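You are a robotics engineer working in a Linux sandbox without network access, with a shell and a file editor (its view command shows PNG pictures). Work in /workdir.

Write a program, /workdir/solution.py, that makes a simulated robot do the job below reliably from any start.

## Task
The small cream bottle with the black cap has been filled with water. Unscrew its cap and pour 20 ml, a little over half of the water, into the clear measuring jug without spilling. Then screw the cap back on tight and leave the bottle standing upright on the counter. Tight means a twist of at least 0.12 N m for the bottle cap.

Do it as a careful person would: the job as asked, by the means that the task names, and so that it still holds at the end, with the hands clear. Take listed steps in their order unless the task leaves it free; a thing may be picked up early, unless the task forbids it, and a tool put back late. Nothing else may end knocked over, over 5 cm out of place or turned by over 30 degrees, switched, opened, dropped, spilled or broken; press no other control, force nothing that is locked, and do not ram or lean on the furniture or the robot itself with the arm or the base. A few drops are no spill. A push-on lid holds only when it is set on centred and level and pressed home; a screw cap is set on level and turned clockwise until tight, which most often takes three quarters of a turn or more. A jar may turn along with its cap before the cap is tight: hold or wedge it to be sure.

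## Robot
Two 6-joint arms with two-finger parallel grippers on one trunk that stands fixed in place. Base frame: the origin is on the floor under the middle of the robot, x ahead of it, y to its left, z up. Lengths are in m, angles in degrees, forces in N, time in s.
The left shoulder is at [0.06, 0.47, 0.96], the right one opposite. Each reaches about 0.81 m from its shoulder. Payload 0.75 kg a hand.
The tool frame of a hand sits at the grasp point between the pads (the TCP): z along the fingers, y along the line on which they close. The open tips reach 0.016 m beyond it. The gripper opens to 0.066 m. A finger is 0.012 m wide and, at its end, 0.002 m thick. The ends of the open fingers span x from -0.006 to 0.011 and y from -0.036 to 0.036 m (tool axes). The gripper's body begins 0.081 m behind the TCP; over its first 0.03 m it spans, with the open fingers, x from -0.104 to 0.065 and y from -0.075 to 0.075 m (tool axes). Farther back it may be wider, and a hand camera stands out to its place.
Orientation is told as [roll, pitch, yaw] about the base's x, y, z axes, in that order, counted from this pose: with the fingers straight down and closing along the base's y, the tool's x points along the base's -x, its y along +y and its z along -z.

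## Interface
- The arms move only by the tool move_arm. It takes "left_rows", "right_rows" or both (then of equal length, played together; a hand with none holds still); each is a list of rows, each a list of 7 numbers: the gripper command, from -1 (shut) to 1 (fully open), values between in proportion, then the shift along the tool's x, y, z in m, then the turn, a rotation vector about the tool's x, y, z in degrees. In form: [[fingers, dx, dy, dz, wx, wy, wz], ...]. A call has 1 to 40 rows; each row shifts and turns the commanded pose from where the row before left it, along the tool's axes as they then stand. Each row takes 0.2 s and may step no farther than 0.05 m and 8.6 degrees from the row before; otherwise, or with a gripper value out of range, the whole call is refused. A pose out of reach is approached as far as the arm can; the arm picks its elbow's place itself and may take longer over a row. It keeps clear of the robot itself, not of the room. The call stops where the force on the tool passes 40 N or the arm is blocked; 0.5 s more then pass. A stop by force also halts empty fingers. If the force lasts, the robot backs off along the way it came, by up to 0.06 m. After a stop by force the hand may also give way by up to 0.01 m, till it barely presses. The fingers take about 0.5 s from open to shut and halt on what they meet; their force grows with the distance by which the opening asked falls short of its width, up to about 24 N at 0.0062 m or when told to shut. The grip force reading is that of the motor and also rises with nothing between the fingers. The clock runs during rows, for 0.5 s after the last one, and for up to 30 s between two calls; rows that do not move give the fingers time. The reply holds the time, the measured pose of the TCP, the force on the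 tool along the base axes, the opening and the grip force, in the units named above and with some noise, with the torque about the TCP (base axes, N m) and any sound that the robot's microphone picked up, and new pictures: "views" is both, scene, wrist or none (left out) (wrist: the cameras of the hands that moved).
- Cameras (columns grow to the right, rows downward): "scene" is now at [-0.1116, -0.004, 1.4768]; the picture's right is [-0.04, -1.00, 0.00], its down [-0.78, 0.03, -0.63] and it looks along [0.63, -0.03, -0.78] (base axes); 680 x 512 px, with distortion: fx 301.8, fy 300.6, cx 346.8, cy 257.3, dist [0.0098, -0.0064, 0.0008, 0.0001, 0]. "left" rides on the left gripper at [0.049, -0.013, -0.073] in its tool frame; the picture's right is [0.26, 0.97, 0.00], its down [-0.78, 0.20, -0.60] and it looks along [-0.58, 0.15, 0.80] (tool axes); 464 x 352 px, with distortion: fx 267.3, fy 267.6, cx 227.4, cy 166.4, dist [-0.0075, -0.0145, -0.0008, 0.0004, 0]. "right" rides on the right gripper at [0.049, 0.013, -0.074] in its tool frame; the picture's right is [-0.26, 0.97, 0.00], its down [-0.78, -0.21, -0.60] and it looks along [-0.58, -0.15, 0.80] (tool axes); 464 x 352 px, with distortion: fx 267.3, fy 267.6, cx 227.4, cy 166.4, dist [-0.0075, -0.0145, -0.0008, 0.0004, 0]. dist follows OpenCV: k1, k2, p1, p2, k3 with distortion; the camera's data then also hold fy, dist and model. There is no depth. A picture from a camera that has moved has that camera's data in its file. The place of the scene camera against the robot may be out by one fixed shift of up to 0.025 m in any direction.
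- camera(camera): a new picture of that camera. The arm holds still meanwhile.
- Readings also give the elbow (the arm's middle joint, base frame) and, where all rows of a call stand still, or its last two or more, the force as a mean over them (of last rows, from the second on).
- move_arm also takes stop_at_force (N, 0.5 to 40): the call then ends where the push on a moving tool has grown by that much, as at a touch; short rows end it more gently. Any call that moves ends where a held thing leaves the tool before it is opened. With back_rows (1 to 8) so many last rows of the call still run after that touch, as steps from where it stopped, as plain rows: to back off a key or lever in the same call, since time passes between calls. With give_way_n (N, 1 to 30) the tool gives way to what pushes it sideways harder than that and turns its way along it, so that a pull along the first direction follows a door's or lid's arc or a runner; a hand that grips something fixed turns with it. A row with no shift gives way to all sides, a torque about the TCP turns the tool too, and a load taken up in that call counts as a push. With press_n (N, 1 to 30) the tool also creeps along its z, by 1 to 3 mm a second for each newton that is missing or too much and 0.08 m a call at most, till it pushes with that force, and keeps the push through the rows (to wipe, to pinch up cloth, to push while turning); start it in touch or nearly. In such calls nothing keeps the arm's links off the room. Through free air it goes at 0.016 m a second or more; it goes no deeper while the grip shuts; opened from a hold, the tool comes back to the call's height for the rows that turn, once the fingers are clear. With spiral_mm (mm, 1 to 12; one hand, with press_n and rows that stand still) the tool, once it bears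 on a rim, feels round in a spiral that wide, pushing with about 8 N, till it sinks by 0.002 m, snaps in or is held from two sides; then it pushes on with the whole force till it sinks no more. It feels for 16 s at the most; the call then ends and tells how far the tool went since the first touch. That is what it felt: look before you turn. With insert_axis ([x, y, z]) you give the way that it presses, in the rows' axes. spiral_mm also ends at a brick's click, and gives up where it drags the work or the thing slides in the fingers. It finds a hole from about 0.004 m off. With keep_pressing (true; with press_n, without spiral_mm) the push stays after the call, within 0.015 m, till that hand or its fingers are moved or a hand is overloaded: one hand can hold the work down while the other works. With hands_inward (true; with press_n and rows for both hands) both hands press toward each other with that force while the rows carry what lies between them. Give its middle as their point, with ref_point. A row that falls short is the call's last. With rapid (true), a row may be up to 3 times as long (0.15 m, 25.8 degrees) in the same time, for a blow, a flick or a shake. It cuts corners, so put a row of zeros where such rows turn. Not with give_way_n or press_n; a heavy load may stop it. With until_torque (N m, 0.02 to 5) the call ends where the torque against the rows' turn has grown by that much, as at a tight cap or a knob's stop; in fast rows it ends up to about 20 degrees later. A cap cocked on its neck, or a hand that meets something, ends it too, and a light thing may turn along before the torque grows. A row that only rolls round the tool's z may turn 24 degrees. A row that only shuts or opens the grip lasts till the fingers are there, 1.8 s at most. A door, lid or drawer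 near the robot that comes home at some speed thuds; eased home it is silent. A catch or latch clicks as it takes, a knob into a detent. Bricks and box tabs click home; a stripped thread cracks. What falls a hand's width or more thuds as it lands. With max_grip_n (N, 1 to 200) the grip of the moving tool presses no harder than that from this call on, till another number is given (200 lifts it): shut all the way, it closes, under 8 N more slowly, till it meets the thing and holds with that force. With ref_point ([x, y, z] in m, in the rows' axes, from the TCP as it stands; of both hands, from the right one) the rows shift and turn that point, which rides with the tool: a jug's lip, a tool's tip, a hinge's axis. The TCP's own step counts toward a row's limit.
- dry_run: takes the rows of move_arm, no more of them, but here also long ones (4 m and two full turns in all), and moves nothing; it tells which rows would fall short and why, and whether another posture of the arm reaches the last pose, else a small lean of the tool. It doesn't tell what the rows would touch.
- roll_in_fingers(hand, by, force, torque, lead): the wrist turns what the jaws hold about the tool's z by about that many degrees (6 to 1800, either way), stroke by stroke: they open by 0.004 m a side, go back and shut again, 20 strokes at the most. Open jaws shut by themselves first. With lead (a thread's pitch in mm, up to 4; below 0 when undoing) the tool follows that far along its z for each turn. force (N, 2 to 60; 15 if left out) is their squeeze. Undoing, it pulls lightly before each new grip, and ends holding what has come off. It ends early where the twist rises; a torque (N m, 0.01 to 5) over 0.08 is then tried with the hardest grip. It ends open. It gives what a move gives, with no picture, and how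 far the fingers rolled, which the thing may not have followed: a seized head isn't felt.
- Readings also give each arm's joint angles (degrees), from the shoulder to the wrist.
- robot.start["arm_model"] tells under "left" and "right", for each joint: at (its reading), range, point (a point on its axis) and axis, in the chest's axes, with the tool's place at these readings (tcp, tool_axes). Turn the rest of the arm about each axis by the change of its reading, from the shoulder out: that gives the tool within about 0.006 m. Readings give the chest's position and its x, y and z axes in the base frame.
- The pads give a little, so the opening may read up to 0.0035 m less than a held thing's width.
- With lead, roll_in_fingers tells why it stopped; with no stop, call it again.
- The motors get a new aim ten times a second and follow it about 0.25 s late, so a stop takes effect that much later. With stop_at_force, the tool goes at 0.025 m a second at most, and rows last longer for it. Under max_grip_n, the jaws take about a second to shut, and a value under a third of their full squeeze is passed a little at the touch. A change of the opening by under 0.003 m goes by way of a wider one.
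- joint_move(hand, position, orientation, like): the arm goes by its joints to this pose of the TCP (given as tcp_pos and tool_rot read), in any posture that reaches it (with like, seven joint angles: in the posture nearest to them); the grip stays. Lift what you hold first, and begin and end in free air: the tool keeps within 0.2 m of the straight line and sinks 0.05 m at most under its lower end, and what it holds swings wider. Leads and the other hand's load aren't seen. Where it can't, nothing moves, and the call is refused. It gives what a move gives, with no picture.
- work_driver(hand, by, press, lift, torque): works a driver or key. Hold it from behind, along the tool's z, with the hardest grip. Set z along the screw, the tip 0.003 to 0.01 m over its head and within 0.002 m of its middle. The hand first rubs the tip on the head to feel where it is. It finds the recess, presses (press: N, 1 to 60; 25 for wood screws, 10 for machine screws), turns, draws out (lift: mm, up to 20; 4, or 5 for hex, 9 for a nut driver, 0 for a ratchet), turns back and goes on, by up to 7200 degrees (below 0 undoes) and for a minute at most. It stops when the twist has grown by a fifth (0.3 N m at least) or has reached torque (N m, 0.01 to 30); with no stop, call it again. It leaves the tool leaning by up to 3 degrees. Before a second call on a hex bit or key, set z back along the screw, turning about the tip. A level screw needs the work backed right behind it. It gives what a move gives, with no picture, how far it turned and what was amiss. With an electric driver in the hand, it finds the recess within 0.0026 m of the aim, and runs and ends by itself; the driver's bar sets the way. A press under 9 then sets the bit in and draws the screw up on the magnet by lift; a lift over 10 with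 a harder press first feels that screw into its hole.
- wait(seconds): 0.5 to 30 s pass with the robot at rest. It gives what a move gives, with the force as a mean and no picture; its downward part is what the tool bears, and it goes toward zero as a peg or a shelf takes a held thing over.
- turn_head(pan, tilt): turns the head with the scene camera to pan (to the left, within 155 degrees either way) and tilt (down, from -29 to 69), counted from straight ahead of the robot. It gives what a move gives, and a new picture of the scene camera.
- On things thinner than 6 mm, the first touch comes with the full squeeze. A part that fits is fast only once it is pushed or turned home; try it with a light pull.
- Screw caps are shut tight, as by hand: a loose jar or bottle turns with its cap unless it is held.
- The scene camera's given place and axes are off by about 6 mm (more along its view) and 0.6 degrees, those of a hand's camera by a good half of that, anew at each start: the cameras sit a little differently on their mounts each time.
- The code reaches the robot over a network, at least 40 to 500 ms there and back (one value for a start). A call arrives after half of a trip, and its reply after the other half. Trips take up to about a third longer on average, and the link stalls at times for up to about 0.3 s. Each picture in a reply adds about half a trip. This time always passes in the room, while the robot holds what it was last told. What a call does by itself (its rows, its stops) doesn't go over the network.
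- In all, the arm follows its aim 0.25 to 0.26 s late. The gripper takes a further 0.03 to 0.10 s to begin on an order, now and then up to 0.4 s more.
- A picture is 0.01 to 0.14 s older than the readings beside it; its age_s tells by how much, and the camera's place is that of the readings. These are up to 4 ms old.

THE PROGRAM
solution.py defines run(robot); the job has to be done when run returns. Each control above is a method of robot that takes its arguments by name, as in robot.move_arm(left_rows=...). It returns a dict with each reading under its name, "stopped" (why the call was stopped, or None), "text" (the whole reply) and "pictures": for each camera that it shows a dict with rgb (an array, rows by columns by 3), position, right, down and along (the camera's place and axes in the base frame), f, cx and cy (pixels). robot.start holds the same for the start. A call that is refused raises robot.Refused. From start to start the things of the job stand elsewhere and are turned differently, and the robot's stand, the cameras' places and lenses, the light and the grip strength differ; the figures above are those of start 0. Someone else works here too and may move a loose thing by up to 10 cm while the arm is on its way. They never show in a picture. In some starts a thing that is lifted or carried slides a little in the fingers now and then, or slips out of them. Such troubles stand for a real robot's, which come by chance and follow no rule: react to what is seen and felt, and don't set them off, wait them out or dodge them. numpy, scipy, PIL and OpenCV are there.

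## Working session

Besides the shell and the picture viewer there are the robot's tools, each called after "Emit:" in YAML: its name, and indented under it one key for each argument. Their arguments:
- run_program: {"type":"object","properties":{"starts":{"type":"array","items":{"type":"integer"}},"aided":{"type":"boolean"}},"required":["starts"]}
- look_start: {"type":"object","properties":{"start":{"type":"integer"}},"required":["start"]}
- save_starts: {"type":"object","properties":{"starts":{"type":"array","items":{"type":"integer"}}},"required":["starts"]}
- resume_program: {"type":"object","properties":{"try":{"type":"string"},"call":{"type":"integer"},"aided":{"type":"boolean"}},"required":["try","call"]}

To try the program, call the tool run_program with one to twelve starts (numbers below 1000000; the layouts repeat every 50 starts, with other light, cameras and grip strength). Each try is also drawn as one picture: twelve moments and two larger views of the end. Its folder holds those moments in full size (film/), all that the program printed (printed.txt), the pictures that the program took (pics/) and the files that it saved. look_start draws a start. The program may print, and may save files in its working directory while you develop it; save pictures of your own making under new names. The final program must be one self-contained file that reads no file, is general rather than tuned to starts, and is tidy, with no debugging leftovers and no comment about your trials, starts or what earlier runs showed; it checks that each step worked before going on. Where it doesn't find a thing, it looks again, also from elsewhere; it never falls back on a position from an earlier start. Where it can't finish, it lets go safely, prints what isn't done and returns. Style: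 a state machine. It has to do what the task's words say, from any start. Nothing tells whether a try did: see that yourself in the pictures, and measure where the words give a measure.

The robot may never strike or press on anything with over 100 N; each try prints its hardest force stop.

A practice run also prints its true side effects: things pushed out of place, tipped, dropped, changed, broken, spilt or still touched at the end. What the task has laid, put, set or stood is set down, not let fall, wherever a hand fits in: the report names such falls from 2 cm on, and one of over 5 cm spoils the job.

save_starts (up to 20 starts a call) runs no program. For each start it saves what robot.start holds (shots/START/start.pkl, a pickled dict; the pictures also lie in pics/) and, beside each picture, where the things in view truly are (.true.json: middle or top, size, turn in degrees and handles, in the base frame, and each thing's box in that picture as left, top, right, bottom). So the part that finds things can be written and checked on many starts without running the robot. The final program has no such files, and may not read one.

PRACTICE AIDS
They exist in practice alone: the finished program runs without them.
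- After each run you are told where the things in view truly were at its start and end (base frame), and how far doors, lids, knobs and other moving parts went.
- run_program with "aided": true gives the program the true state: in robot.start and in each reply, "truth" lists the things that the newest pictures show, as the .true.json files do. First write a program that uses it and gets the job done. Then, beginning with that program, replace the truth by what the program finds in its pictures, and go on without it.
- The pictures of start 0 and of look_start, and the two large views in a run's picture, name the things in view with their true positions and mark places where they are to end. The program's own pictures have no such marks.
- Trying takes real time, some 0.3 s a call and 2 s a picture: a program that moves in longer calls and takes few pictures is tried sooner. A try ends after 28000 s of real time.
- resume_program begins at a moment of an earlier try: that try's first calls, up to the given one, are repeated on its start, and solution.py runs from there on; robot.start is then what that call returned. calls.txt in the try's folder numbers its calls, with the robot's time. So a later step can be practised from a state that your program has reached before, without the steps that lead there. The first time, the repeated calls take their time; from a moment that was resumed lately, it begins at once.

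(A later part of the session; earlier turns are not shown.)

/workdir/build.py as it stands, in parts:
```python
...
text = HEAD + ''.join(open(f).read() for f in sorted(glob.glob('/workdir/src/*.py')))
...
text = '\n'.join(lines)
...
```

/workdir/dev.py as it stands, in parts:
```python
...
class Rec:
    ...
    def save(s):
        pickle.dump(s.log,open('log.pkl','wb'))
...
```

Emit:
run_program:
  starts: [30,31,32,33,34,35,36,37,38,39]

```text
start 30: the program ran to its end; ended at 535 s after 326 calls; force stops 0; side effects: none; picture: runs/056_start30/film.png
truly, at the start (base frame, m): shower gel bottle middle [0.487, 0.268, 0.845], turned 124.0 degrees; measuring jug middle [0.483, -0.087, 0.872], turned 65.0 degrees; bottle cap middle [0.487, 0.268, 0.886], turned 124.0 degrees
truly, at the end (base frame, m): shower gel bottle middle [0.452, 0.198, 0.845], turned 170.0 degrees; measuring jug middle [0.483, -0.087, 0.872], turned 65.0 degrees; bottle cap middle [0.452, 0.198, 0.886], turned 60.0 degrees
Done; about 20 ml were poured.

start 31: the program ran to its end; ended at 437 s after 258 calls; force stops 0; side effects: none; picture: runs/056_start31/film.png
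truly, at the start (base frame, m): shower gel bottle middle [0.46, 0.152, 0.845], turned -118.0 degrees; measuring jug middle [0.319, -0.087, 0.872], turned -166.0 degrees; bottle cap middle [0.46, 0.152, 0.886], turned -118.0 degrees
truly, at the end (base frame, m): shower gel bottle middle [0.438, 0.175, 0.845], turned 172.0 degrees; measuring jug middle [0.319, -0.087, 0.872], turned -166.0 degrees; cleaning cloth middle [0.636, -0.246, 0.818]; bottle cap middle [0.438, 0.175, 0.886], turned 55.0 degrees; round tray middle [0.642, -0.245, 0.815], turned -90.0 degrees
truly, parts that move: basin stopper slides from 0 (shut) to 13 (open) mm: 13 at the start, 13 to 13 on the way, 13 at the end
Done; about 20 ml were poured.

start 32: the program ran to its end; ended at 496 s after 272 calls; force stops 0; side effects: none; picture: runs/056_start32/film.png
truly, at the start (base frame, m): shower gel bottle middle [0.385, 0.171, 0.845], turned -90.0 degrees; measuring jug middle [0.453, -0.023, 0.872], turned 84.0 degrees; bottle cap middle [0.385, 0.171, 0.886], turned -90.0 degrees
truly, at the end (base frame, m): shower gel bottle middle [0.39, 0.164, 0.845], turned 154.0 degrees; measuring jug middle [0.453, -0.023, 0.872], turned 84.0 degrees; bottle cap middle [0.39, 0.164, 0.886], turned 40.0 degrees; cleaning cloth middle [0.686, -0.245, 0.818]; round tray middle [0.692, -0.245, 0.815], turned -90.0 degrees
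Done; about 20 ml were poured.

start 33: the program ran to its end; ended at 460 s after 259 calls; force stops 0; side effects: none; picture: runs/056_start33/film.png
truly, at the start (base frame, m): shower gel bottle middle [0.313, 0.064, 0.845], turned 112.0 degrees; measuring jug middle [0.464, 0.027, 0.872], turned 138.0 degrees; bottle cap middle [0.313, 0.064, 0.886], turned 112.0 degrees
truly, at the end (base frame, m): shower gel bottle middle [0.286, 0.057, 0.845], turned 131.0 degrees; measuring jug middle [0.464, 0.027, 0.872], turned 138.0 degrees; cleaning cloth middle [0.686, -0.245, 0.818]
truly, parts that move: towel ring turns from 0 (shut) to 100 (open) degrees: 0 at the start, 0 to 0 on the way, 0 at the end
Done; about 21 ml were poured.

start 34: the program ran to its end; ended at 465 s after 259 calls; force stops 0; side effects: none; picture: runs/056_start34/film.png
truly, at the start (base frame, m): shower gel bottle middle [0.354, 0.321, 0.845], turned 172.0 degrees; measuring jug middle [0.354, 0.053, 0.872], turned 162.0 degrees; bottle cap middle [0.354, 0.321, 0.886], turned 172.0 degrees
truly, at the end (base frame, m): shower gel bottle middle [0.365, 0.322, 0.845], turned -175.0 degrees; measuring jug middle [0.354, 0.053, 0.872], turned 162.0 degrees; bottle cap middle [0.365, 0.322, 0.886], turned 79.0 degrees; cleaning cloth middle [0.686, -0.195, 0.818]
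Done; about 20 ml were poured.

start 35: the program ran to its end; ended at 445 s after 276 calls; force stops 0; side effects: none; picture: runs/056_start35/film.png
truly, at the start (base frame, m): shower gel bottle middle [0.397, 0.046, 0.845], turned 136.0 degrees; measuring jug middle [0.356, -0.129, 0.872], turned -1.0 degrees; bottle cap middle [0.397, 0.046, 0.886], turned 136.0 degrees
truly, at the end (base frame, m): shower gel bottle middle [0.36, 0.098, 0.845], turned 163.0 degrees; measuring jug middle [0.356, -0.129, 0.872], turned -1.0 degrees; cleaning cloth middle [0.636, -0.246, 0.818]; round tray middle [0.642, -0.245, 0.815], turned -90.0 degrees
Done; about 20 ml were poured.

start 36: the program ran to its end; ended at 464 s after 275 calls; force stops 0; side effects: none; picture: runs/056_start36/film.png
truly, at the start (base frame, m): shower gel bottle middle [0.392, 0.186, 0.845], turned -8.0 degrees; measuring jug middle [0.307, -0.011, 0.872], turned -126.0 degrees; bottle cap middle [0.392, 0.186, 0.886], turned -8.0 degrees
truly, at the end (base frame, m): shower gel bottle middle [0.387, 0.204, 0.845], turned 170.0 degrees; measuring jug middle [0.307, -0.011, 0.872], turned -126.0 degrees; bottle cap middle [0.387, 0.204, 0.886], turned 65.0 degrees; cleaning cloth middle [0.636, -0.245, 0.818]; round tray middle [0.642, -0.245, 0.815], turned -90.0 degrees
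Done; about 20 ml were poured.

start 37: the program ran to its end; ended at 517 s after 283 calls; force stops 0; side effects: none; picture: runs/056_start37/film.png
truly, at the start (base frame, m): shower gel bottle middle [0.285, 0.002, 0.845], turned -77.0 degrees; measuring jug middle [0.367, -0.139, 0.872], turned -116.0 degrees; bottle cap middle [0.285, 0.002, 0.886], turned -77.0 degrees
truly, at the end (base frame, m): shower gel bottle middle [0.29, 0.076, 0.845], turned 143.0 degrees; measuring jug middle [0.367, -0.139, 0.872], turned -116.0 degrees; cleaning cloth middle [0.636, -0.296, 0.818]; round tray middle [0.642, -0.295, 0.815], turned -90.0 degrees
truly, parts that move: towel ring turns from 0 (shut) to 100 (open) degrees: 0 at the start, 0 to 0 on the way, 0 at the end
Done; about 20 ml were poured.

start 38: the program ran to its end; ended at 405 s after 248 calls; force stops 0; side effects: none; picture: runs/056_start38/film.png
truly, at the start (base frame, m): shower gel bottle middle [0.518, 0.249, 0.845], turned 80.0 degrees; measuring jug middle [0.446, -0.123, 0.872], turned -87.0 degrees; bottle cap middle [0.518, 0.249, 0.886], turned 80.0 degrees
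truly, at the end (base frame, m): shower gel bottle middle [0.469, 0.213, 0.845], turned 178.0 degrees; measuring jug middle [0.446, -0.123, 0.872], turned -87.0 degrees; bottle cap middle [0.469, 0.213, 0.886], turned 73.0 degrees
Done; about 20 ml were poured.

start 39: the program ran to its end; ended at 588 s after 325 calls; force stops 0; side effects: none; picture: runs/056_start39/film.png
truly, at the start (base frame, m): shower gel bottle middle [0.502, 0.146, 0.845], turned 66.0 degrees; measuring jug middle [0.414, -0.255, 0.872], turned -59.0 degrees; bottle cap middle [0.502, 0.146, 0.886], turned 66.0 degrees
truly, at the end (base frame, m): shower gel bottle middle [0.435, 0.185, 0.845], turned 167.0 degrees; measuring jug middle [0.414, -0.255, 0.872], turned -59.0 degrees; bottle cap middle [0.435, 0.185, 0.886], turned 66.0 degrees; cleaning cloth middle [0.736, -0.295, 0.818]; round tray middle [0.742, -0.295, 0.815], turned -90.0 degrees
truly, parts that move: towel ring turns from 0 (shut) to 100 (open) degrees: 0 at the start, 0 to 0 on the way, 0 at the end
Done; about 20 ml were poured.
```

View /workdir/runs/056_start33/film.png

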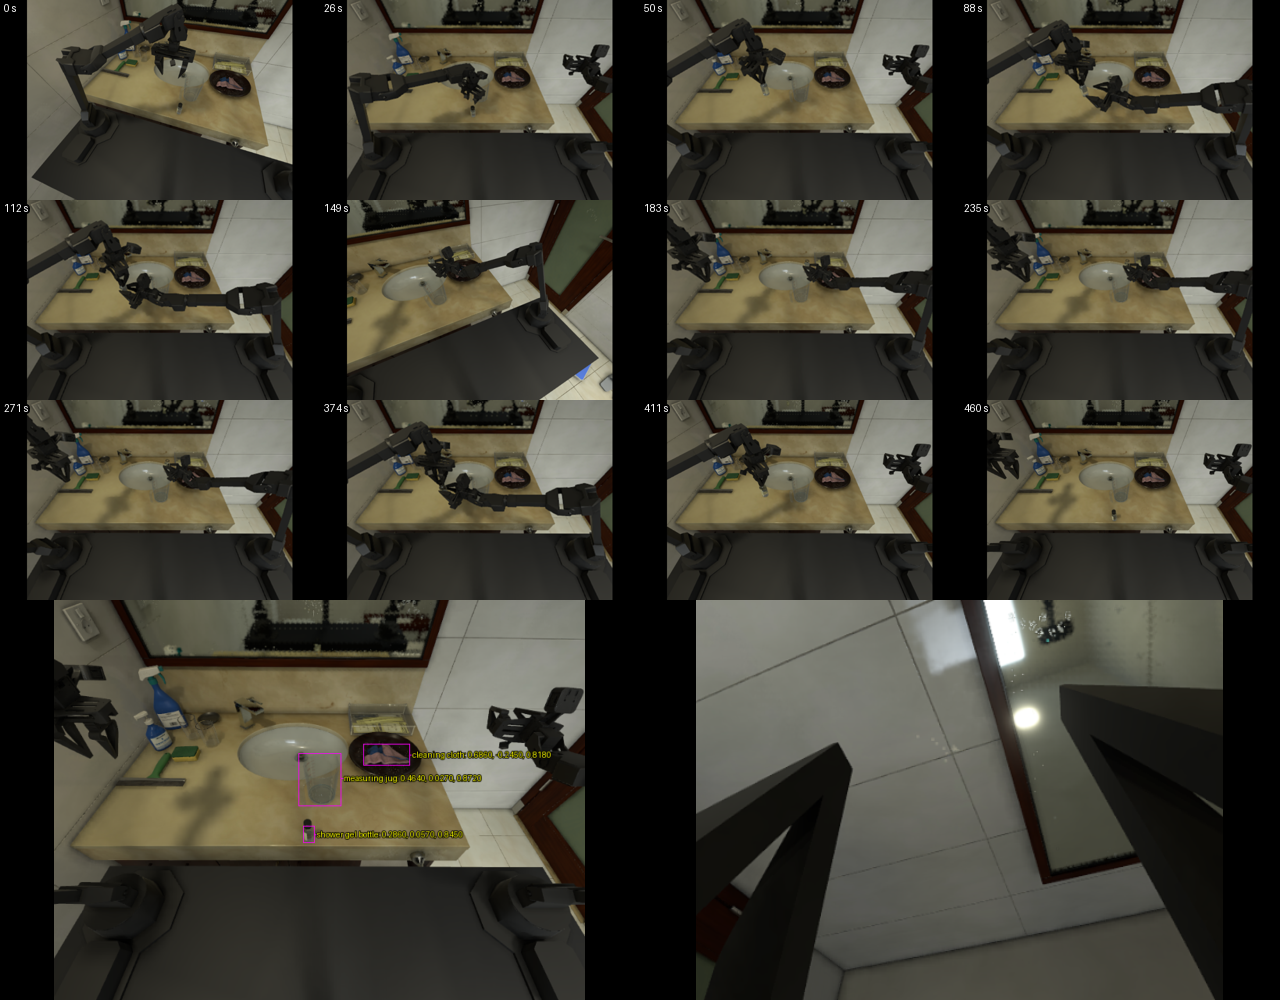

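```bash
cd /workdir && ls runs/056_start33 runs/056_start33/film; ls runs/056_start33/pics | tail -8; for d in runs/056*; do echo $d; cat $d/printed.txt; done; tail -5 runs/056_start33/calls.txt | cut -c1-200
```

```text
runs/056_start33:
calls.txt
film
film.png
pics
printed.txt
solution.py

runs/056_start33/film:
00_0s.png
01_26s.png
02_50s.png
03_88s.png
04_112s.png
05_149s.png
06_183s.png
07_235s.png
08_271s.png
09_374s.png
10_411s.png
11_460s.png
267_scene.json
267_scene.png
268_scene.json
268_scene.png
290_left.json
290_left.png
292_left.json
292_left.png
runs/056_start30
Done; about 20 ml were poured.
runs/056_start31
Done; about 20 ml were poured.
runs/056_start32
Done; about 20 ml were poured.
runs/056_start33
Done; about 21 ml were poured.
runs/056_start34
Done; about 20 ml were poured.
runs/056_start35
Done; about 20 ml were poured.
runs/056_start36
Done; about 20 ml were poured.
runs/056_start37
Done; about 20 ml were poured.
runs/056_start38
Done; about 20 ml were poured.
runs/056_start39
Done; about 20 ml were poured.
255 450.6 s camera
256 453.4 s move_arm
257 453.4 s camera
258 456.1 s move_arm
259 460.3 s move_arm
```

```bash
cd /workdir && cat > tmp/final.py <<'EOF'
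import sys,glob,os,json,numpy as np,cv2
from PIL import Image, ImageDraw
ds=sorted(glob.glob(f'/workdir/runs/{sys.argv[1]}_*'))
W=256;rows=[]
for d in ds:
    lefts=sorted(glob.glob(d+'/pics/*_left.png'));rights=sorted(glob.glob(d+'/pics/*_right.png'))
    last=Image.open(lefts[-1]).convert('RGB')
    im=last.resize((W,int(W*352/464)))
    ImageDraw.Draw(im).text((3,3),os.path.basename(d),fill=(255,255,0))
    f=Image.open(sorted(glob.glob(d+'/film/*.png'))[-1]).convert('RGB')
    w,h=f.size
    f=f.crop((int(w*.2),int(h*.3),int(w*.8),int(h*.75))).resize((W,int(W*352/464)))
    rows.append(np.vstack([np.array(im),np.array(f)]))
while len(rows)%5: rows.append(np.zeros_like(rows[0]))
Image.fromarray(np.vstack([np.hstack(rows[i:i+5]) for i in range(0,len(rows),5)])).save(sys.argv[2])
EOF
./py tmp/final.py 056 tmp/final56.png; ls runs/056_start33/pics | grep png | tr '\n' ' '
```

```text
000_left.png 000_right.png 000_scene.png 002_left.png 004_right.png 007_right.png 008_scene.png 009_scene.png 012_left.png 013_scene.png 019_left.png 024_left.png 031_left.png 035_left.png 041_left.png 046_right.png 051_right.png 057_right.png 060_right.png 062_right.png 065_right.png 067_right.png 085_left.png 088_left.png 092_left.png 094_left.png 102_left.png 105_right.png 107_scene.png 108_scene.png 110_right.png 111_scene.png 112_right.png 115_scene.png 121_right.png 122_scene.png 128_right.png 129_scene.png 135_right.png 136_scene.png 142_right.png 143_scene.png 149_right.png 150_scene.png 156_right.png 157_scene.png 163_right.png 165_right.png 172_left.png 175_left.png 181_left.png 185_left.png 194_left.png 198_left.png 208_left.png 211_left.png 248_left.png 253_left.png 260_left.png 266_left.png 267_scene.png 268_scene.png 290_left.png 292_left.png 
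```

View /workdir/tmp/final56.png

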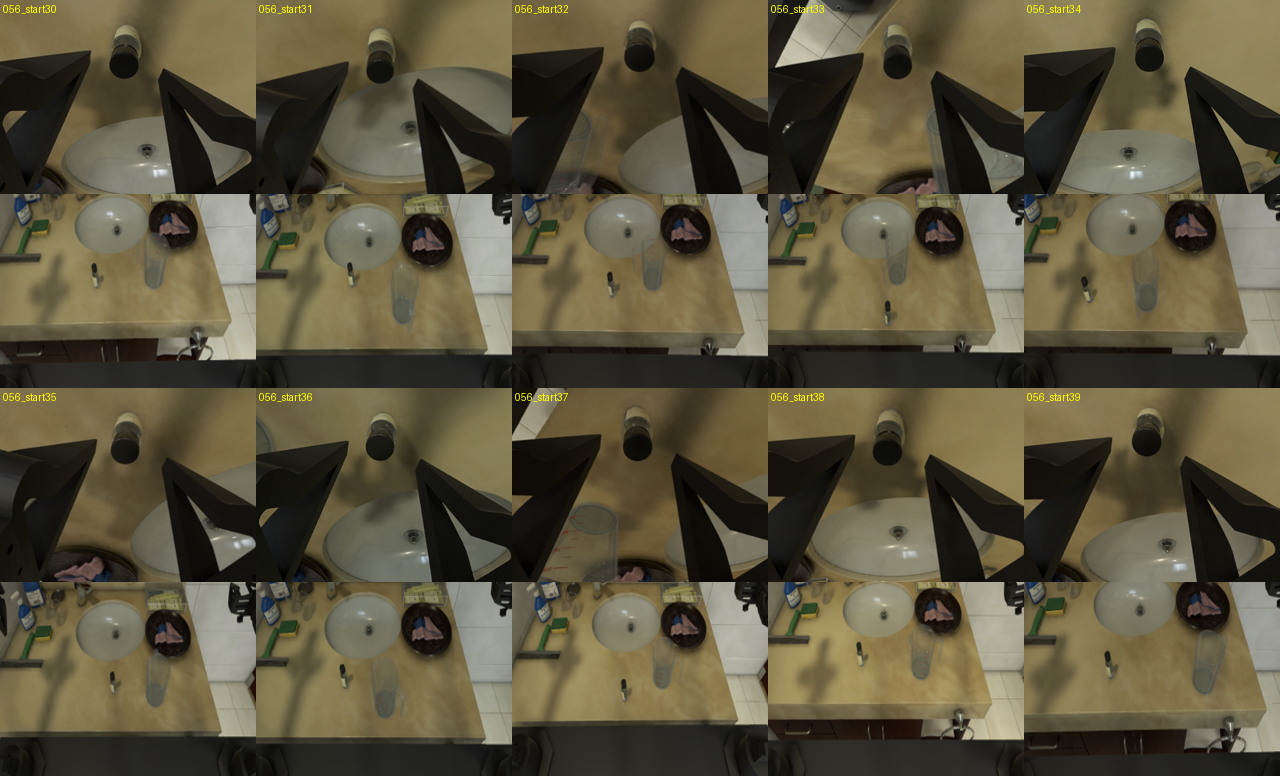

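```bash
cd /workdir && cat > tmp/levels.py <<'EOF'
import sys,glob,os,json,numpy as np,cv2
from PIL import Image, ImageDraw
ds=sorted(glob.glob(f'/workdir/runs/{sys.argv[1]}_*'))
rows=[]
for d in ds:
    P=sorted(glob.glob(d+'/pics/*.png'));kinds=[os.path.basename(p)[4:-4] for p in P]
    # first right picture after the unscrewing, last right picture
    r=[i for i,k in enumerate(kinds) if k=='right']
    first=[i for i in r if kinds[i-1]=='left' and kinds[i+1]=='scene' and i>15][0]
    ims=[]
    for i in (first,r[-1]):
        im=Image.open(P[i]).convert('RGB').crop((170,0,290,330))
        a=np.array(im).astype(float);a=(255*np.clip(a/np.percentile(a,97),0,1)**0.8).astype(np.uint8)
        ims.append(a)
    im=Image.fromarray(np.hstack(ims+[np.zeros((330,10,3),np.uint8)]))
    ImageDraw.Draw(im).text((3,3),os.path.basename(d),fill=(255,0,0))
    rows.append(np.array(im))
while len(rows)%5: rows.append(np.zeros_like(rows[0]))
Image.fromarray(np.vstack([np.hstack(rows[i:i+5]) for i in range(0,len(rows),5)])).save(sys.argv[2])
EOF
./py tmp/levels.py 056 tmp/lev56.png; cat loosen.py; cat spill.py | head -40
```

```text
import sys;sys.path.insert(0,'/workdir')
import exp,dev
from exp import *
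class T(Dev):
    def yaws(s):
        s.left.look();s.right.look();t=s.truth()
        return [(v['yaw'],v['centre'][2]) for k,v in t.items() if 'bottle' in k]
    def go_to_jug(s):
        s.pour_done=True;return 'set_cap_on'
    def unscrew(s):
        if not hasattr(s,'first'):
            s.first=True;s.test('as found',12)
            s.let_go(s.left)
        return Dev.unscrew(s)
    def test(j,tag,n):
        left=j.left
        j.centre_on_cap(0.02,0,0)
        left.roll_to(40);left.roll_to(30,4)
        free=[j.twist_after(-3) for _ in range(6)]
        j.grip(left);print(tag,'yaws',j.yaws());o=[]
        for k in range(n):
            t=j.twist_after(-2 if k<14 else -5)
            o.append(f'{left.twist:.0f}:{t-np.mean(free):.2f}')
        print(tag,*o);print(tag,'yaws',j.yaws())
    def take_back(s):
        s.test('after',24);return 'done'
@dev.recorded
def run(robot):
    exp.quiet()
    NS['Job']=T
    NS['run'](robot)
import sys;sys.path.insert(0,'/workdir')
import exp,dev
from exp import *
class S(Dev):
    def go_to_jug(s):
        n=Dev.go_to_jug(s);s.hand_error=np.array([s.jug[0]-.44,-.16,0]);return n
    def come_back(s):
        s.right.sweep(s.hold,.025);s.see_bottle();print('final',s.full,s.level,ML_PER_M*(s.full-s.level),s.poured);return 'done'
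@dev.recorded
def run(robot):
    exp.quiet()
    NS['Job']=S
    NS['run'](robot)
```

View /workdir/tmp/lev56.png

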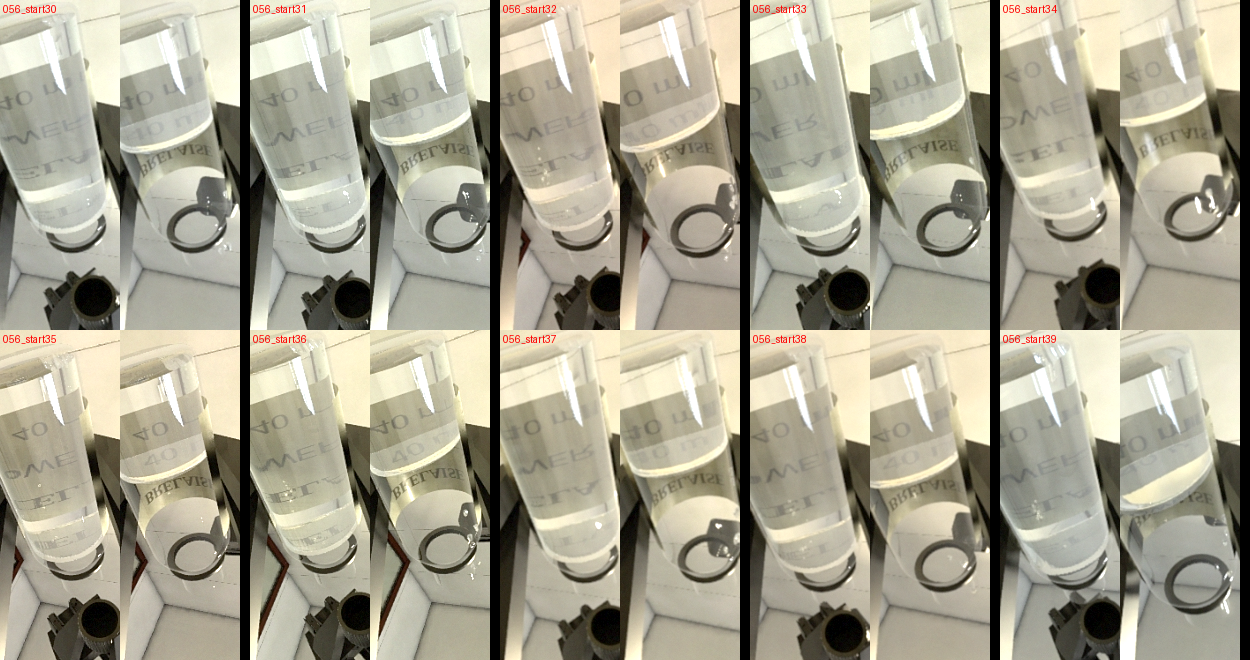

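```bash
cd /workdir && ls runs/056_start39/pics | grep png | tr '\n' ' '; cat > tmp/seq.py <<'EOF'
import sys,glob,os,json,numpy as np,cv2
from PIL import Image, ImageDraw
d=sys.argv[1]
P=sorted(glob.glob(d+'/pics/*_right.png'))[9:]
ims=[]
for p in P:
    a=np.array(Image.open(p).convert('RGB').crop((140,0,320,330))).astype(float);a=(255*np.clip(a/np.percentile(a,98),0,1)**0.8).astype(np.uint8)
    im=Image.fromarray(a);ImageDraw.Draw(im).text((3,3),os.path.basename(p),fill=(255,0,0));ims.append(np.array(im))
while len(ims)%7: ims.append(np.zeros_like(ims[0]))
Image.fromarray(np.vstack([np.hstack(ims[i:i+7]) for i in range(0,len(ims),7)])).save(sys.argv[2])
EOF
./py tmp/seq.py runs/056_start39 tmp/seq39.png; cat exp.py; cat dev.py
```

```text
000_left.png 000_right.png 000_scene.png 002_left.png 005_right.png 007_right.png 008_scene.png 009_scene.png 012_left.png 013_scene.png 019_left.png 024_left.png 031_left.png 035_left.png 042_left.png 043_scene.png 044_scene.png 070_left.png 072_left.png 076_scene.png 077_scene.png 079_left.png 080_scene.png 086_left.png 093_left.png 100_left.png 103_left.png 109_left.png 114_right.png 119_right.png 123_right.png 125_right.png 128_right.png 130_right.png 132_right.png 147_left.png 151_left.png 156_left.png 160_left.png 168_left.png 170_right.png 172_scene.png 173_scene.png 175_right.png 176_scene.png 178_right.png 179_scene.png 181_right.png 182_scene.png 184_right.png 185_scene.png 186_right.png 188_scene.png 193_right.png 194_scene.png 199_right.png 200_scene.png 205_right.png 206_scene.png 211_right.png 212_scene.png 217_right.png 220_right.png 235_left.png 239_left.png 245_left.png 247_left.png 258_left.png 261_left.png 270_left.png 275_left.png 310_left.png 317_left.png 326_left.png 332_left.png 333_scene.png 334_scene.png 356_left.png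 358_left.png import dev,pickle,sys
NS=dev.load();globals().update(NS)
np.set_printoptions(precision=4,suppress=True,linewidth=200)
KEEP=('aim','grip','sag','mount','mount_share')
def plain(x):
    if isinstance(x,Pose): return ('Pose',x.p.copy(),x.R.copy())
    if isinstance(x,np.ndarray): return x.copy()
    if isinstance(x,list): return [plain(y) for y in x]
    return x
def unplain(x):
    if isinstance(x,list): return [unplain(y) for y in x]
    return Pose(x[1],x[2]) if isinstance(x,tuple) and len(x)==3 and isinstance(x[0],str) and x[0]=='Pose' else x
def fmt(x):
    if isinstance(x,(float,np.floating)): return f'{x:.4g}'
    if isinstance(x,(list,tuple)): return '('+' '.join(fmt(y) for y in x)+')'
    if isinstance(x,np.ndarray): return '['+' '.join(f'{y:.1f}' if np.abs(x).max()>3 else f'{y:.3f}' for y in x.ravel())+']'
    if isinstance(x,Pose): return fmt(x.p*1000)+fmt(x.axis)
    return str(x)
class Dev(Job):
    def call(s,n,**k):
        r=Job.call(s,n,**k)
        r['aims']={a.side:(a.aim.p,a.aim.R) for a in (s.left,s.right)}
        r['mounts']={a.side:(a.mount.p,a.mount.R) for a in (s.left,s.right)}
        if r['stopped']: print(len(s.robot.log)-1,n,'STOP',r['stopped'])
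        w=[l for l in words(r) if not l.startswith(('time','taken','left joints','right joints','stopped'))]
        if w: print(len(s.robot.log)-1,'WORDS',w)
        return r
    def note(s,*w): print(len(s.robot.log)-1,*[fmt(x) for x in w])
    def mark(s,name):
        s.robot.log[-1][2]['job']=({k:plain(v) for k,v in vars(s).items() if k not in ('robot','reading','left','right') and not isinstance(v,View)},{a.side:{k:plain(getattr(a,k)) for k in KEEP} for a in (s.left,s.right)})
        s.say('== '+name)
    def truth(s): return {t['name']:t for t in s.reading.get('truth',[])}
    def say(s,tag,full=False):
        if not full: return print(len(s.robot.log)-1,tag,"t",s.reading["time"],*[fmt((np.array(t["centre"]),t.get("tilt"),t.get("yaw"))) for t in s.reading.get("truth",[]) if "shower" in t["name"]])
        print(len(s.robot.log)-1,tag,'t',s.reading['time'],*[f"{a.side[0]} {fmt(a.pose.p)} {a.gap}" for a in (s.left,s.right)],*[fmt((t['name'][:7],np.array(t['centre']),t.get('tilt'),t.get('yaw'))) for t in s.reading.get('truth',[]) if 'bottle' in t['name'] or 'jug' in t['name']])
def resumed(robot,run,i,cls=Dev):
    Lg=pickle.load(open(f'/workdir/runs/{run}/log.pkl','rb'))
    st=dict(Lg[0][2])
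    for n,k,r in Lg[1:i+1]: st.update(r)
    st.update({k:v for k,v in robot.start.items() if k.startswith(('left_','right_'))})
    robot.start=Lg[0][2];j=cls(robot);j.reading=st;robot.log[:]=Lg[:i+1]
    a,b=st['job']
    for k,v in a.items(): setattr(j,k,unplain(v))
    for A in (j.left,j.right):
        for k,v in b[A.side].items(): setattr(A,k,unplain(v))
    return j
def quiet(): sys.stdout=open('out.txt','w',buffering=1)
def words(r): return [l for l in r['text'].split('\n') if not l.startswith(('left_','right_','chest','head'))]
import inspect
_track=NS['track']
def _logged(view,shape,pose,reach,tilt=3.0):
    p,sh=_track(view,shape,pose,reach,tilt)
    who=[f.function for f in inspect.stack()[1:7] if f.function not in('<genexpr>','best_fit')][:3]
    d=p.p-pose.p; ray=unit(pose.p-view.pose.p); depth=d@ray
    n=view.shows(view.project(p@shape(view,p).points)).sum()
    with open('tracks.txt','a') as f: print('/'.join(who),round(reach*1000,1),round(1000*np.linalg.norm(d-depth*ray),1),round(1000*depth,1),round(float(sh),2),n,file=f)
    return p,sh
def log_tracks(): NS['track']=_logged
import pickle,sys,os,time,traceback
import numpy as np
class Rec:
    def __init__(s,robot):
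        s._r=robot;s.Refused=robot.Refused;s.start=robot.start;s.log=[('start',{},robot.start)]
    def __getattr__(s,n):
        f=getattr(s._r,n)
        def g(**k):
            r=f(**k);s.log.append((n,k,r));return r
        return g
    def save(s):
        pickle.dump(s.log,open('log.pkl','wb'))
def load(*names):
    import glob
    ns={}
    for f in sorted(glob.glob('/workdir/src/*.py')):
        exec(compile(open(f).read(),f,'exec'),ns)
    return ns
def recorded(fn):
    def run(robot):
        r=Rec(robot)
        try: fn(r)
        except Exception: traceback.print_exc(file=sys.stdout)
        finally: r.save()
    return run
```

View /workdir/tmp/seq39.png

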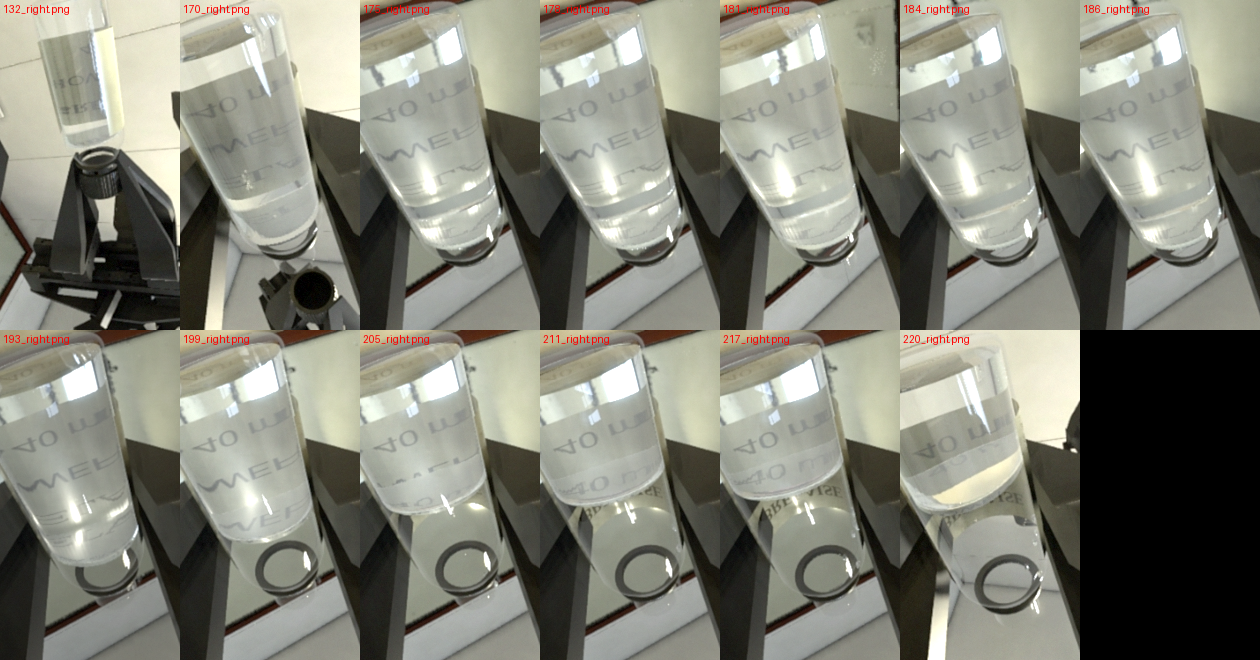

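Emit:
run_program:
  starts: [40,41,42,43,44,45,46,47,48,49]

```text
start 40: the program ran to its end; ended at 496 s after 278 calls; force stops 0; side effects: none; picture: runs/057_start40/film.png
truly, at the start (base frame, m): shower gel bottle middle [0.353, 0.217, 0.845], turned -175.0 degrees; measuring jug middle [0.359, -0.091, 0.872], turned -50.0 degrees; bottle cap middle [0.353, 0.217, 0.886], turned -175.0 degrees
truly, at the end (base frame, m): shower gel bottle middle [0.349, 0.207, 0.845], turned 160.0 degrees; measuring jug middle [0.359, -0.091, 0.872], turned -50.0 degrees; bottle cap middle [0.349, 0.207, 0.886], turned 51.0 degrees; cleaning cloth middle [0.686, -0.245, 0.818]; round tray middle [0.692, -0.245, 0.815], turned -90.0 degrees
Done; about 20 ml were poured.

start 41: the program ran to its end; ended at 511 s after 304 calls; force stops 0; side effects: none; picture: runs/057_start41/film.png
truly, at the start (base frame, m): shower gel bottle middle [0.337, 0.089, 0.845], turned -120.0 degrees; measuring jug middle [0.411, -0.096, 0.872], turned -86.0 degrees; bottle cap middle [0.337, 0.089, 0.886], turned -120.0 degrees
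truly, at the end (base frame, m): shower gel bottle middle [0.334, 0.107, 0.845], turned 156.0 degrees; measuring jug middle [0.411, -0.096, 0.872], turned -86.0 degrees; cleaning cloth middle [0.736, -0.296, 0.818]; round tray middle [0.742, -0.295, 0.815], turned -90.0 degrees
Done; about 21 ml were poured.

start 42: the program ran to its end; ended at 642 s after 351 calls; force stops 0; side effects: none; picture: runs/057_start42/film.png
truly, at the start (base frame, m): shower gel bottle middle [0.503, 0.165, 0.845], turned -138.0 degrees; measuring jug middle [0.365, -0.275, 0.872], turned -115.0 degrees; bottle cap middle [0.503, 0.165, 0.886], turned -138.0 degrees
truly, at the end (base frame, m): shower gel bottle middle [0.45, 0.199, 0.845], turned 172.0 degrees; measuring jug middle [0.365, -0.275, 0.872], turned -115.0 degrees; bottle cap middle [0.45, 0.199, 0.886], turned 66.0 degrees; cleaning cloth middle [0.686, -0.296, 0.818]; round tray middle [0.692, -0.295, 0.815], turned -90.0 degrees
truly, parts that move: basin stopper slides from 0 (shut) to 13 (open) mm: 13 at the start, 13 to 13 on the way, 13 at the end
Done; about 20 ml were poured.

start 43: the program ran to its end; ended at 549 s after 297 calls; force stops 0; side effects: none; picture: runs/057_start43/film.png
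truly, at the start (base frame, m): shower gel bottle middle [0.33, 0.335, 0.845], turned 49.0 degrees; measuring jug middle [0.367, -0.22, 0.872], turned -98.0 degrees; bottle cap middle [0.33, 0.335, 0.886], turned 49.0 degrees
truly, at the end (base frame, m): shower gel bottle middle [0.347, 0.343, 0.845], turned -179.0 degrees; measuring jug middle [0.367, -0.22, 0.872], turned -98.0 degrees; bottle cap middle [0.347, 0.343, 0.886], turned 50.0 degrees
truly, parts that move: towel ring turns from 0 (shut) to 100 (open) degrees: 0 at the start, 0 to 0 on the way, 0 at the end
Setback in put_down: the cap clings to a finger.
Done; about 20 ml were poured.

start 44: the program ran to its end; ended at 598 s after 295 calls; force stops 0; side effects: none; picture: runs/057_start44/film.png
truly, at the start (base frame, m): shower gel bottle middle [0.299, 0.17, 0.845], turned 56.0 degrees; measuring jug middle [0.362, -0.149, 0.872], turned 102.0 degrees; bottle cap middle [0.299, 0.17, 0.886], turned 56.0 degrees
truly, at the end (base frame, m): shower gel bottle middle [0.305, 0.166, 0.845], turned 160.0 degrees; measuring jug middle [0.362, -0.149, 0.872], turned 102.0 degrees; bottle cap middle [0.305, 0.166, 0.886], turned 63.0 degrees; cleaning cloth middle [0.686, -0.245, 0.818]; round tray middle [0.692, -0.245, 0.815], turned -90.0 degrees
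truly, parts that move: towel ring turns from 0 (shut) to 100 (open) degrees: 0 at the start, 0 to 0 on the way, 0 at the end
Done; about 20 ml were poured.

start 45: the program ran to its end; ended at 520 s after 293 calls; force stops 0; side effects: none; picture: runs/057_start45/film.png
truly, at the start (base frame, m): shower gel bottle middle [0.356, 0.36, 0.845], turned 141.0 degrees; measuring jug middle [0.403, -0.163, 0.872], turned -146.0 degrees; bottle cap middle [0.356, 0.36, 0.886], turned 141.0 degrees
truly, at the end (base frame, m): shower gel bottle middle [0.365, 0.339, 0.845], turned 177.0 degrees; measuring jug middle [0.403, -0.163, 0.872], turned -146.0 degrees; bottle cap middle [0.365, 0.339, 0.886], turned 70.0 degrees
truly, parts that move: top drawer slides from 0 (shut) to 380 (open) mm: 0 at the start, 0 to 0 on the way, 0 at the end
Done; about 21 ml were poured.

start 46: the program ran to its end; ended at 539 s after 294 calls; force stops 0; side effects: none; picture: runs/057_start46/film.png
truly, at the start (base frame, m): shower gel bottle middle [0.25, 0.284, 0.845], turned -129.0 degrees; measuring jug middle [0.286, -0.111, 0.872], turned 13.0 degrees; bottle cap middle [0.25, 0.284, 0.886], turned -129.0 degrees
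truly, at the end (base frame, m): shower gel bottle middle [0.278, 0.285, 0.845], turned 153.0 degrees; measuring jug middle [0.286, -0.111, 0.872], turned 13.0 degrees; bottle cap middle [0.278, 0.285, 0.886], turned 42.0 degrees; cleaning cloth middle [0.636, -0.245, 0.818]; round tray middle [0.642, -0.245, 0.815], turned -90.0 degrees
truly, parts that move: towel ring turns from 0 (shut) to 100 (open) degrees: 0 at the start, 0 to 0 on the way, 0 at the end
Done; about 20 ml were poured.

start 47: the program ran to its end; ended at 569 s after 343 calls; force stops 0; side effects: none; picture: runs/057_start47/film.png
truly, at the start (base frame, m): shower gel bottle middle [0.468, 0.248, 0.845], turned 176.0 degrees; measuring jug middle [0.368, 0.067, 0.872], turned 161.0 degrees; bottle cap middle [0.468, 0.248, 0.886], turned 176.0 degrees
truly, at the end (base frame, m): shower gel bottle middle [0.442, 0.241, 0.845], turned 167.0 degrees; measuring jug middle [0.368, 0.067, 0.872], turned 161.0 degrees; bottle cap middle [0.442, 0.241, 0.886], turned 68.0 degrees
truly, parts that move: basin stopper slides from 0 (shut) to 13 (open) mm: 13 at the start, 13 to 13 on the way, 13 at the end
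Setback in carry: the left arm was stopped: stopped in row 10 (left hand): the held thing left the tool; the commanded pose is now the measured one.
Done; about 21 ml were poured.

start 48: the program ran to its end; ended at 479 s after 289 calls; force stops 0; side effects: none; picture: runs/057_start48/film.png
truly, at the start (base frame, m): shower gel bottle middle [0.366, 0.258, 0.845], turned 92.0 degrees; measuring jug middle [0.345, -0.145, 0.872], turned 153.0 degrees; bottle cap middle [0.366, 0.258, 0.886], turned 92.0 degrees
truly, at the end (base frame, m): shower gel bottle middle [0.365, 0.258, 0.845], turned -172.0 degrees; measuring jug middle [0.345, -0.145, 0.872], turned 153.0 degrees; bottle cap middle [0.365, 0.258, 0.886], turned 77.0 degrees; cleaning cloth middle [0.686, -0.295, 0.818]; round tray middle [0.692, -0.295, 0.815], turned -90.0 degrees
truly, parts that move: top drawer slides from 0 (shut) to 380 (open) mm: 0 at the start, 0 to 0 on the way, 0 at the end
Done; about 20 ml were poured.

start 49: the program ran to its end; ended at 535 s after 337 calls; force stops 0; side effects: none; picture: runs/057_start49/film.png
truly, at the start (base frame, m): shower gel bottle middle [0.386, 0.178, 0.845], turned -126.0 degrees; measuring jug middle [0.324, 0.0, 0.872], turned -149.0 degrees; bottle cap middle [0.386, 0.178, 0.886], turned -126.0 degrees
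truly, at the end (base frame, m): shower gel bottle middle [0.418, 0.193, 0.845], turned 167.0 degrees; measuring jug middle [0.324, 0.0, 0.872], turned -149.0 degrees; bottle cap middle [0.418, 0.193, 0.886], turned 51.0 degrees; cleaning cloth middle [0.636, -0.195, 0.818]
truly, parts that move: basin stopper slides from 0 (shut) to 13 (open) mm: 13 at the start, 13 to 13 on the way, 13 at the end
Done; about 20 ml were poured.
```

```bash
cd /workdir && ./py tmp/final.py 057 tmp/final57.png; ./py tmp/levels.py 057 tmp/lev57.png; sed -n 1,60p runs/057_start47/calls.txt | cut -c1-160 | tr '\n' '|'; echo; ls runs/057_start47/pics | grep png | head -40 | tr '\n' ' '; echo; ls runs/057_start43/pics | grep png | tail -14 | tr '\n' ' '; cat tmp/mont.py
```

```text
1 1.3 s joint_move|2 1.4 s camera|3 2.7 s joint_move|4 2.8 s camera|5 6.5 s joint_move|6 6.7 s camera|7 8.5 s turn_head|8 10.7 s turn_head|9 16.7 s move_arm|10 16.8 s camera|11 19.9 s turn_head|12 21.9 s move_arm|13 24.1 s move_arm|14 25.4 s move_arm|15 26.6 s move_arm|16 26.7 s camera|17 29.1 s move_arm|18 30.6 s move_arm|19 31.8 s move_arm|20 31.9 s camera|21 34.3 s move_arm|22 35.6 s move_arm|23 36.8 s move_arm|24 38.1 s move_arm|25 38.2 s camera|26 39.6 s move_arm|27 42.2 s move_arm|28 42.3 s camera|29 45.2 s move_arm|30 46.8 s wait|31 48.0 s move_arm|32 49.4 s move_arm|33 51.7 s move_arm|34 54.9 s move_arm|35 56.0 s turn_head|36 58.1 s turn_head|37 63.8 s move_arm|38 63.9 s camera|39 66.2 s turn_head|40 68.3 s move_arm|41 71.1 s move_arm|42 72.3 s move_arm|43 73.6 s move_arm|44 73.7 s camera|45 76.1 s move_arm|46 77.5 s move_arm|47 78.7 s move_arm|48 78.8 s camera|49 81.2 s move_arm|50 82.6 s move_arm|51 84.0 s move_arm|52 85.3 s move_arm|53 86.5 s move_arm|54 87.7 s move_arm|55 87.9 s camera|56 89.2 s move_arm|57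 91.8 s move_arm|58 92.0 s camera|59 94.9 s move_arm|60 98.3 s move_arm|
000_left.png 000_right.png 000_scene.png 002_left.png 004_right.png 007_right.png 008_scene.png 009_scene.png 012_left.png 013_scene.png 019_left.png 024_left.png 030_left.png 034_left.png 043_scene.png 044_scene.png 047_left.png 048_scene.png 054_left.png 059_left.png 068_left.png 071_left.png 078_left.png 086_right.png 091_right.png 095_right.png 098_right.png 100_right.png 102_right.png 105_right.png 120_left.png 129_left.png 134_left.png 136_left.png 143_left.png 145_right.png 148_scene.png 150_right.png 151_scene.png 152_right.png 
206_left.png 211_left.png 258_left.png 265_left.png 270_left.png 277_left.png 278_scene.png 279_scene.png 300_left.png 308_left.png 309_scene.png 310_scene.png 331_left.png 333_left.png import sys
from PIL import Image, ImageDraw
d=sys.argv[1]+'/pics/'
names=sys.argv[3:]
cols=4
im=Image.new('RGB',(464*cols,352*((len(names)+cols-1)//cols)))
for i,n in enumerate(names):
    a=Image.open(d+n+'.png').convert('RGB').resize((464,352)); ImageDraw.Draw(a).text((5,5),n,fill=(255,255,0))
    im.paste(a,(464*(i%cols),352*(i//cols)))
im.save(sys.argv[2])
```

View /workdir/tmp/final57.png

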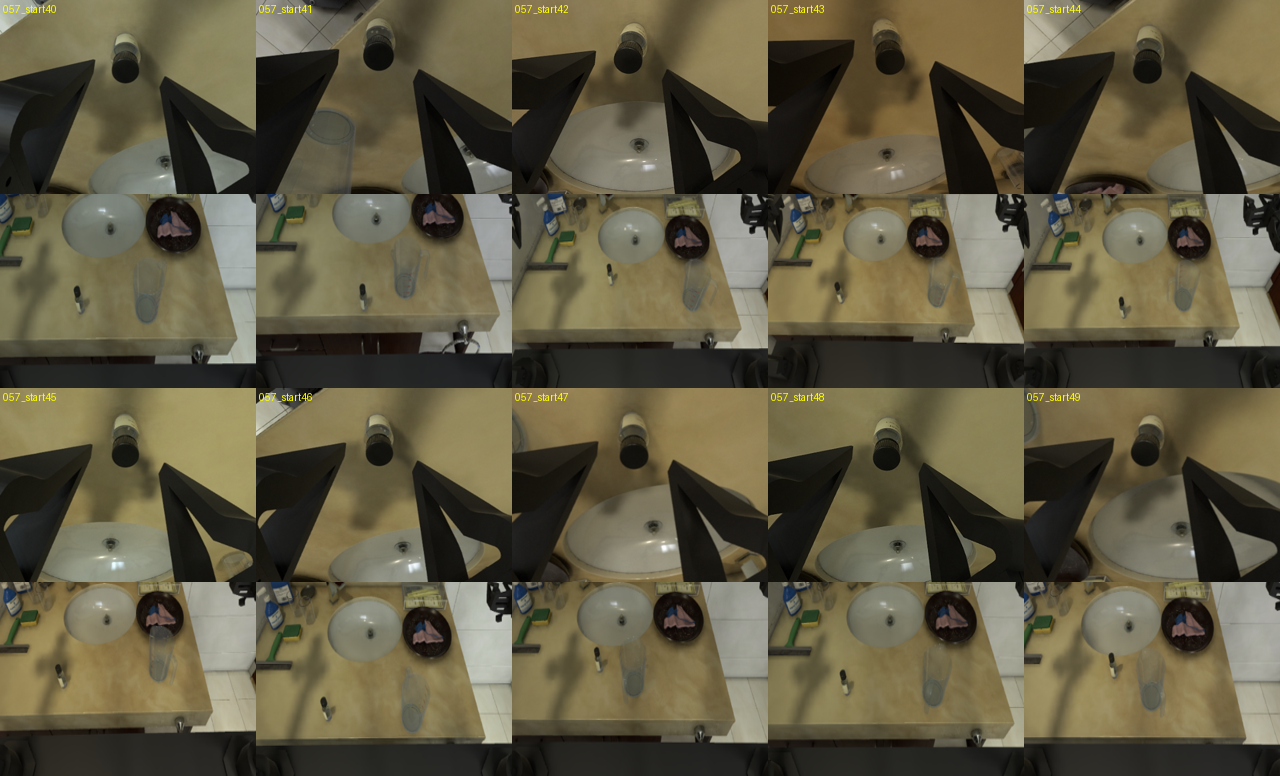

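View /workdir/tmp/lev57.png

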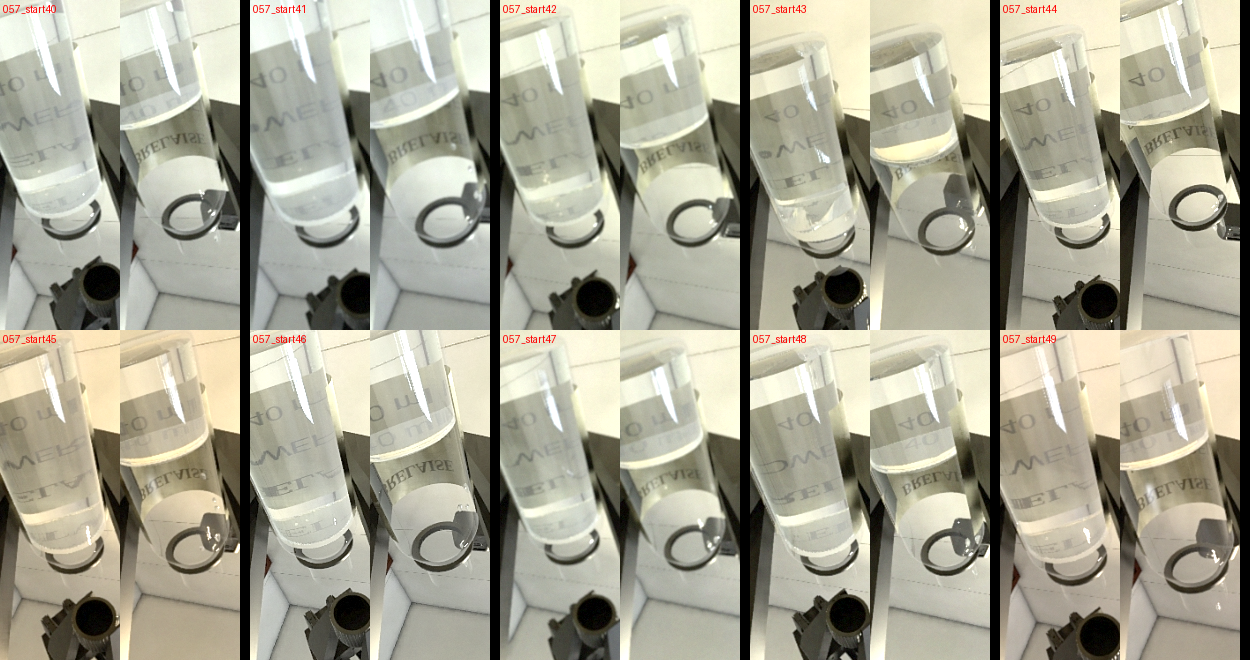

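```bash
cd /workdir && ./py tmp/mont.py runs/057_start47 tmp/m47.png 030_left 034_left 044_scene 047_left 054_left 068_left 071_left 078_left; ./py tmp/mont.py runs/057_start43 tmp/m43.png 270_left 277_left 279_scene 300_left 308_left 310_scene 331_left 333_left; ./py tmp/seq.py runs/057_start43 tmp/seq43.png
```

```text
(no output)
```

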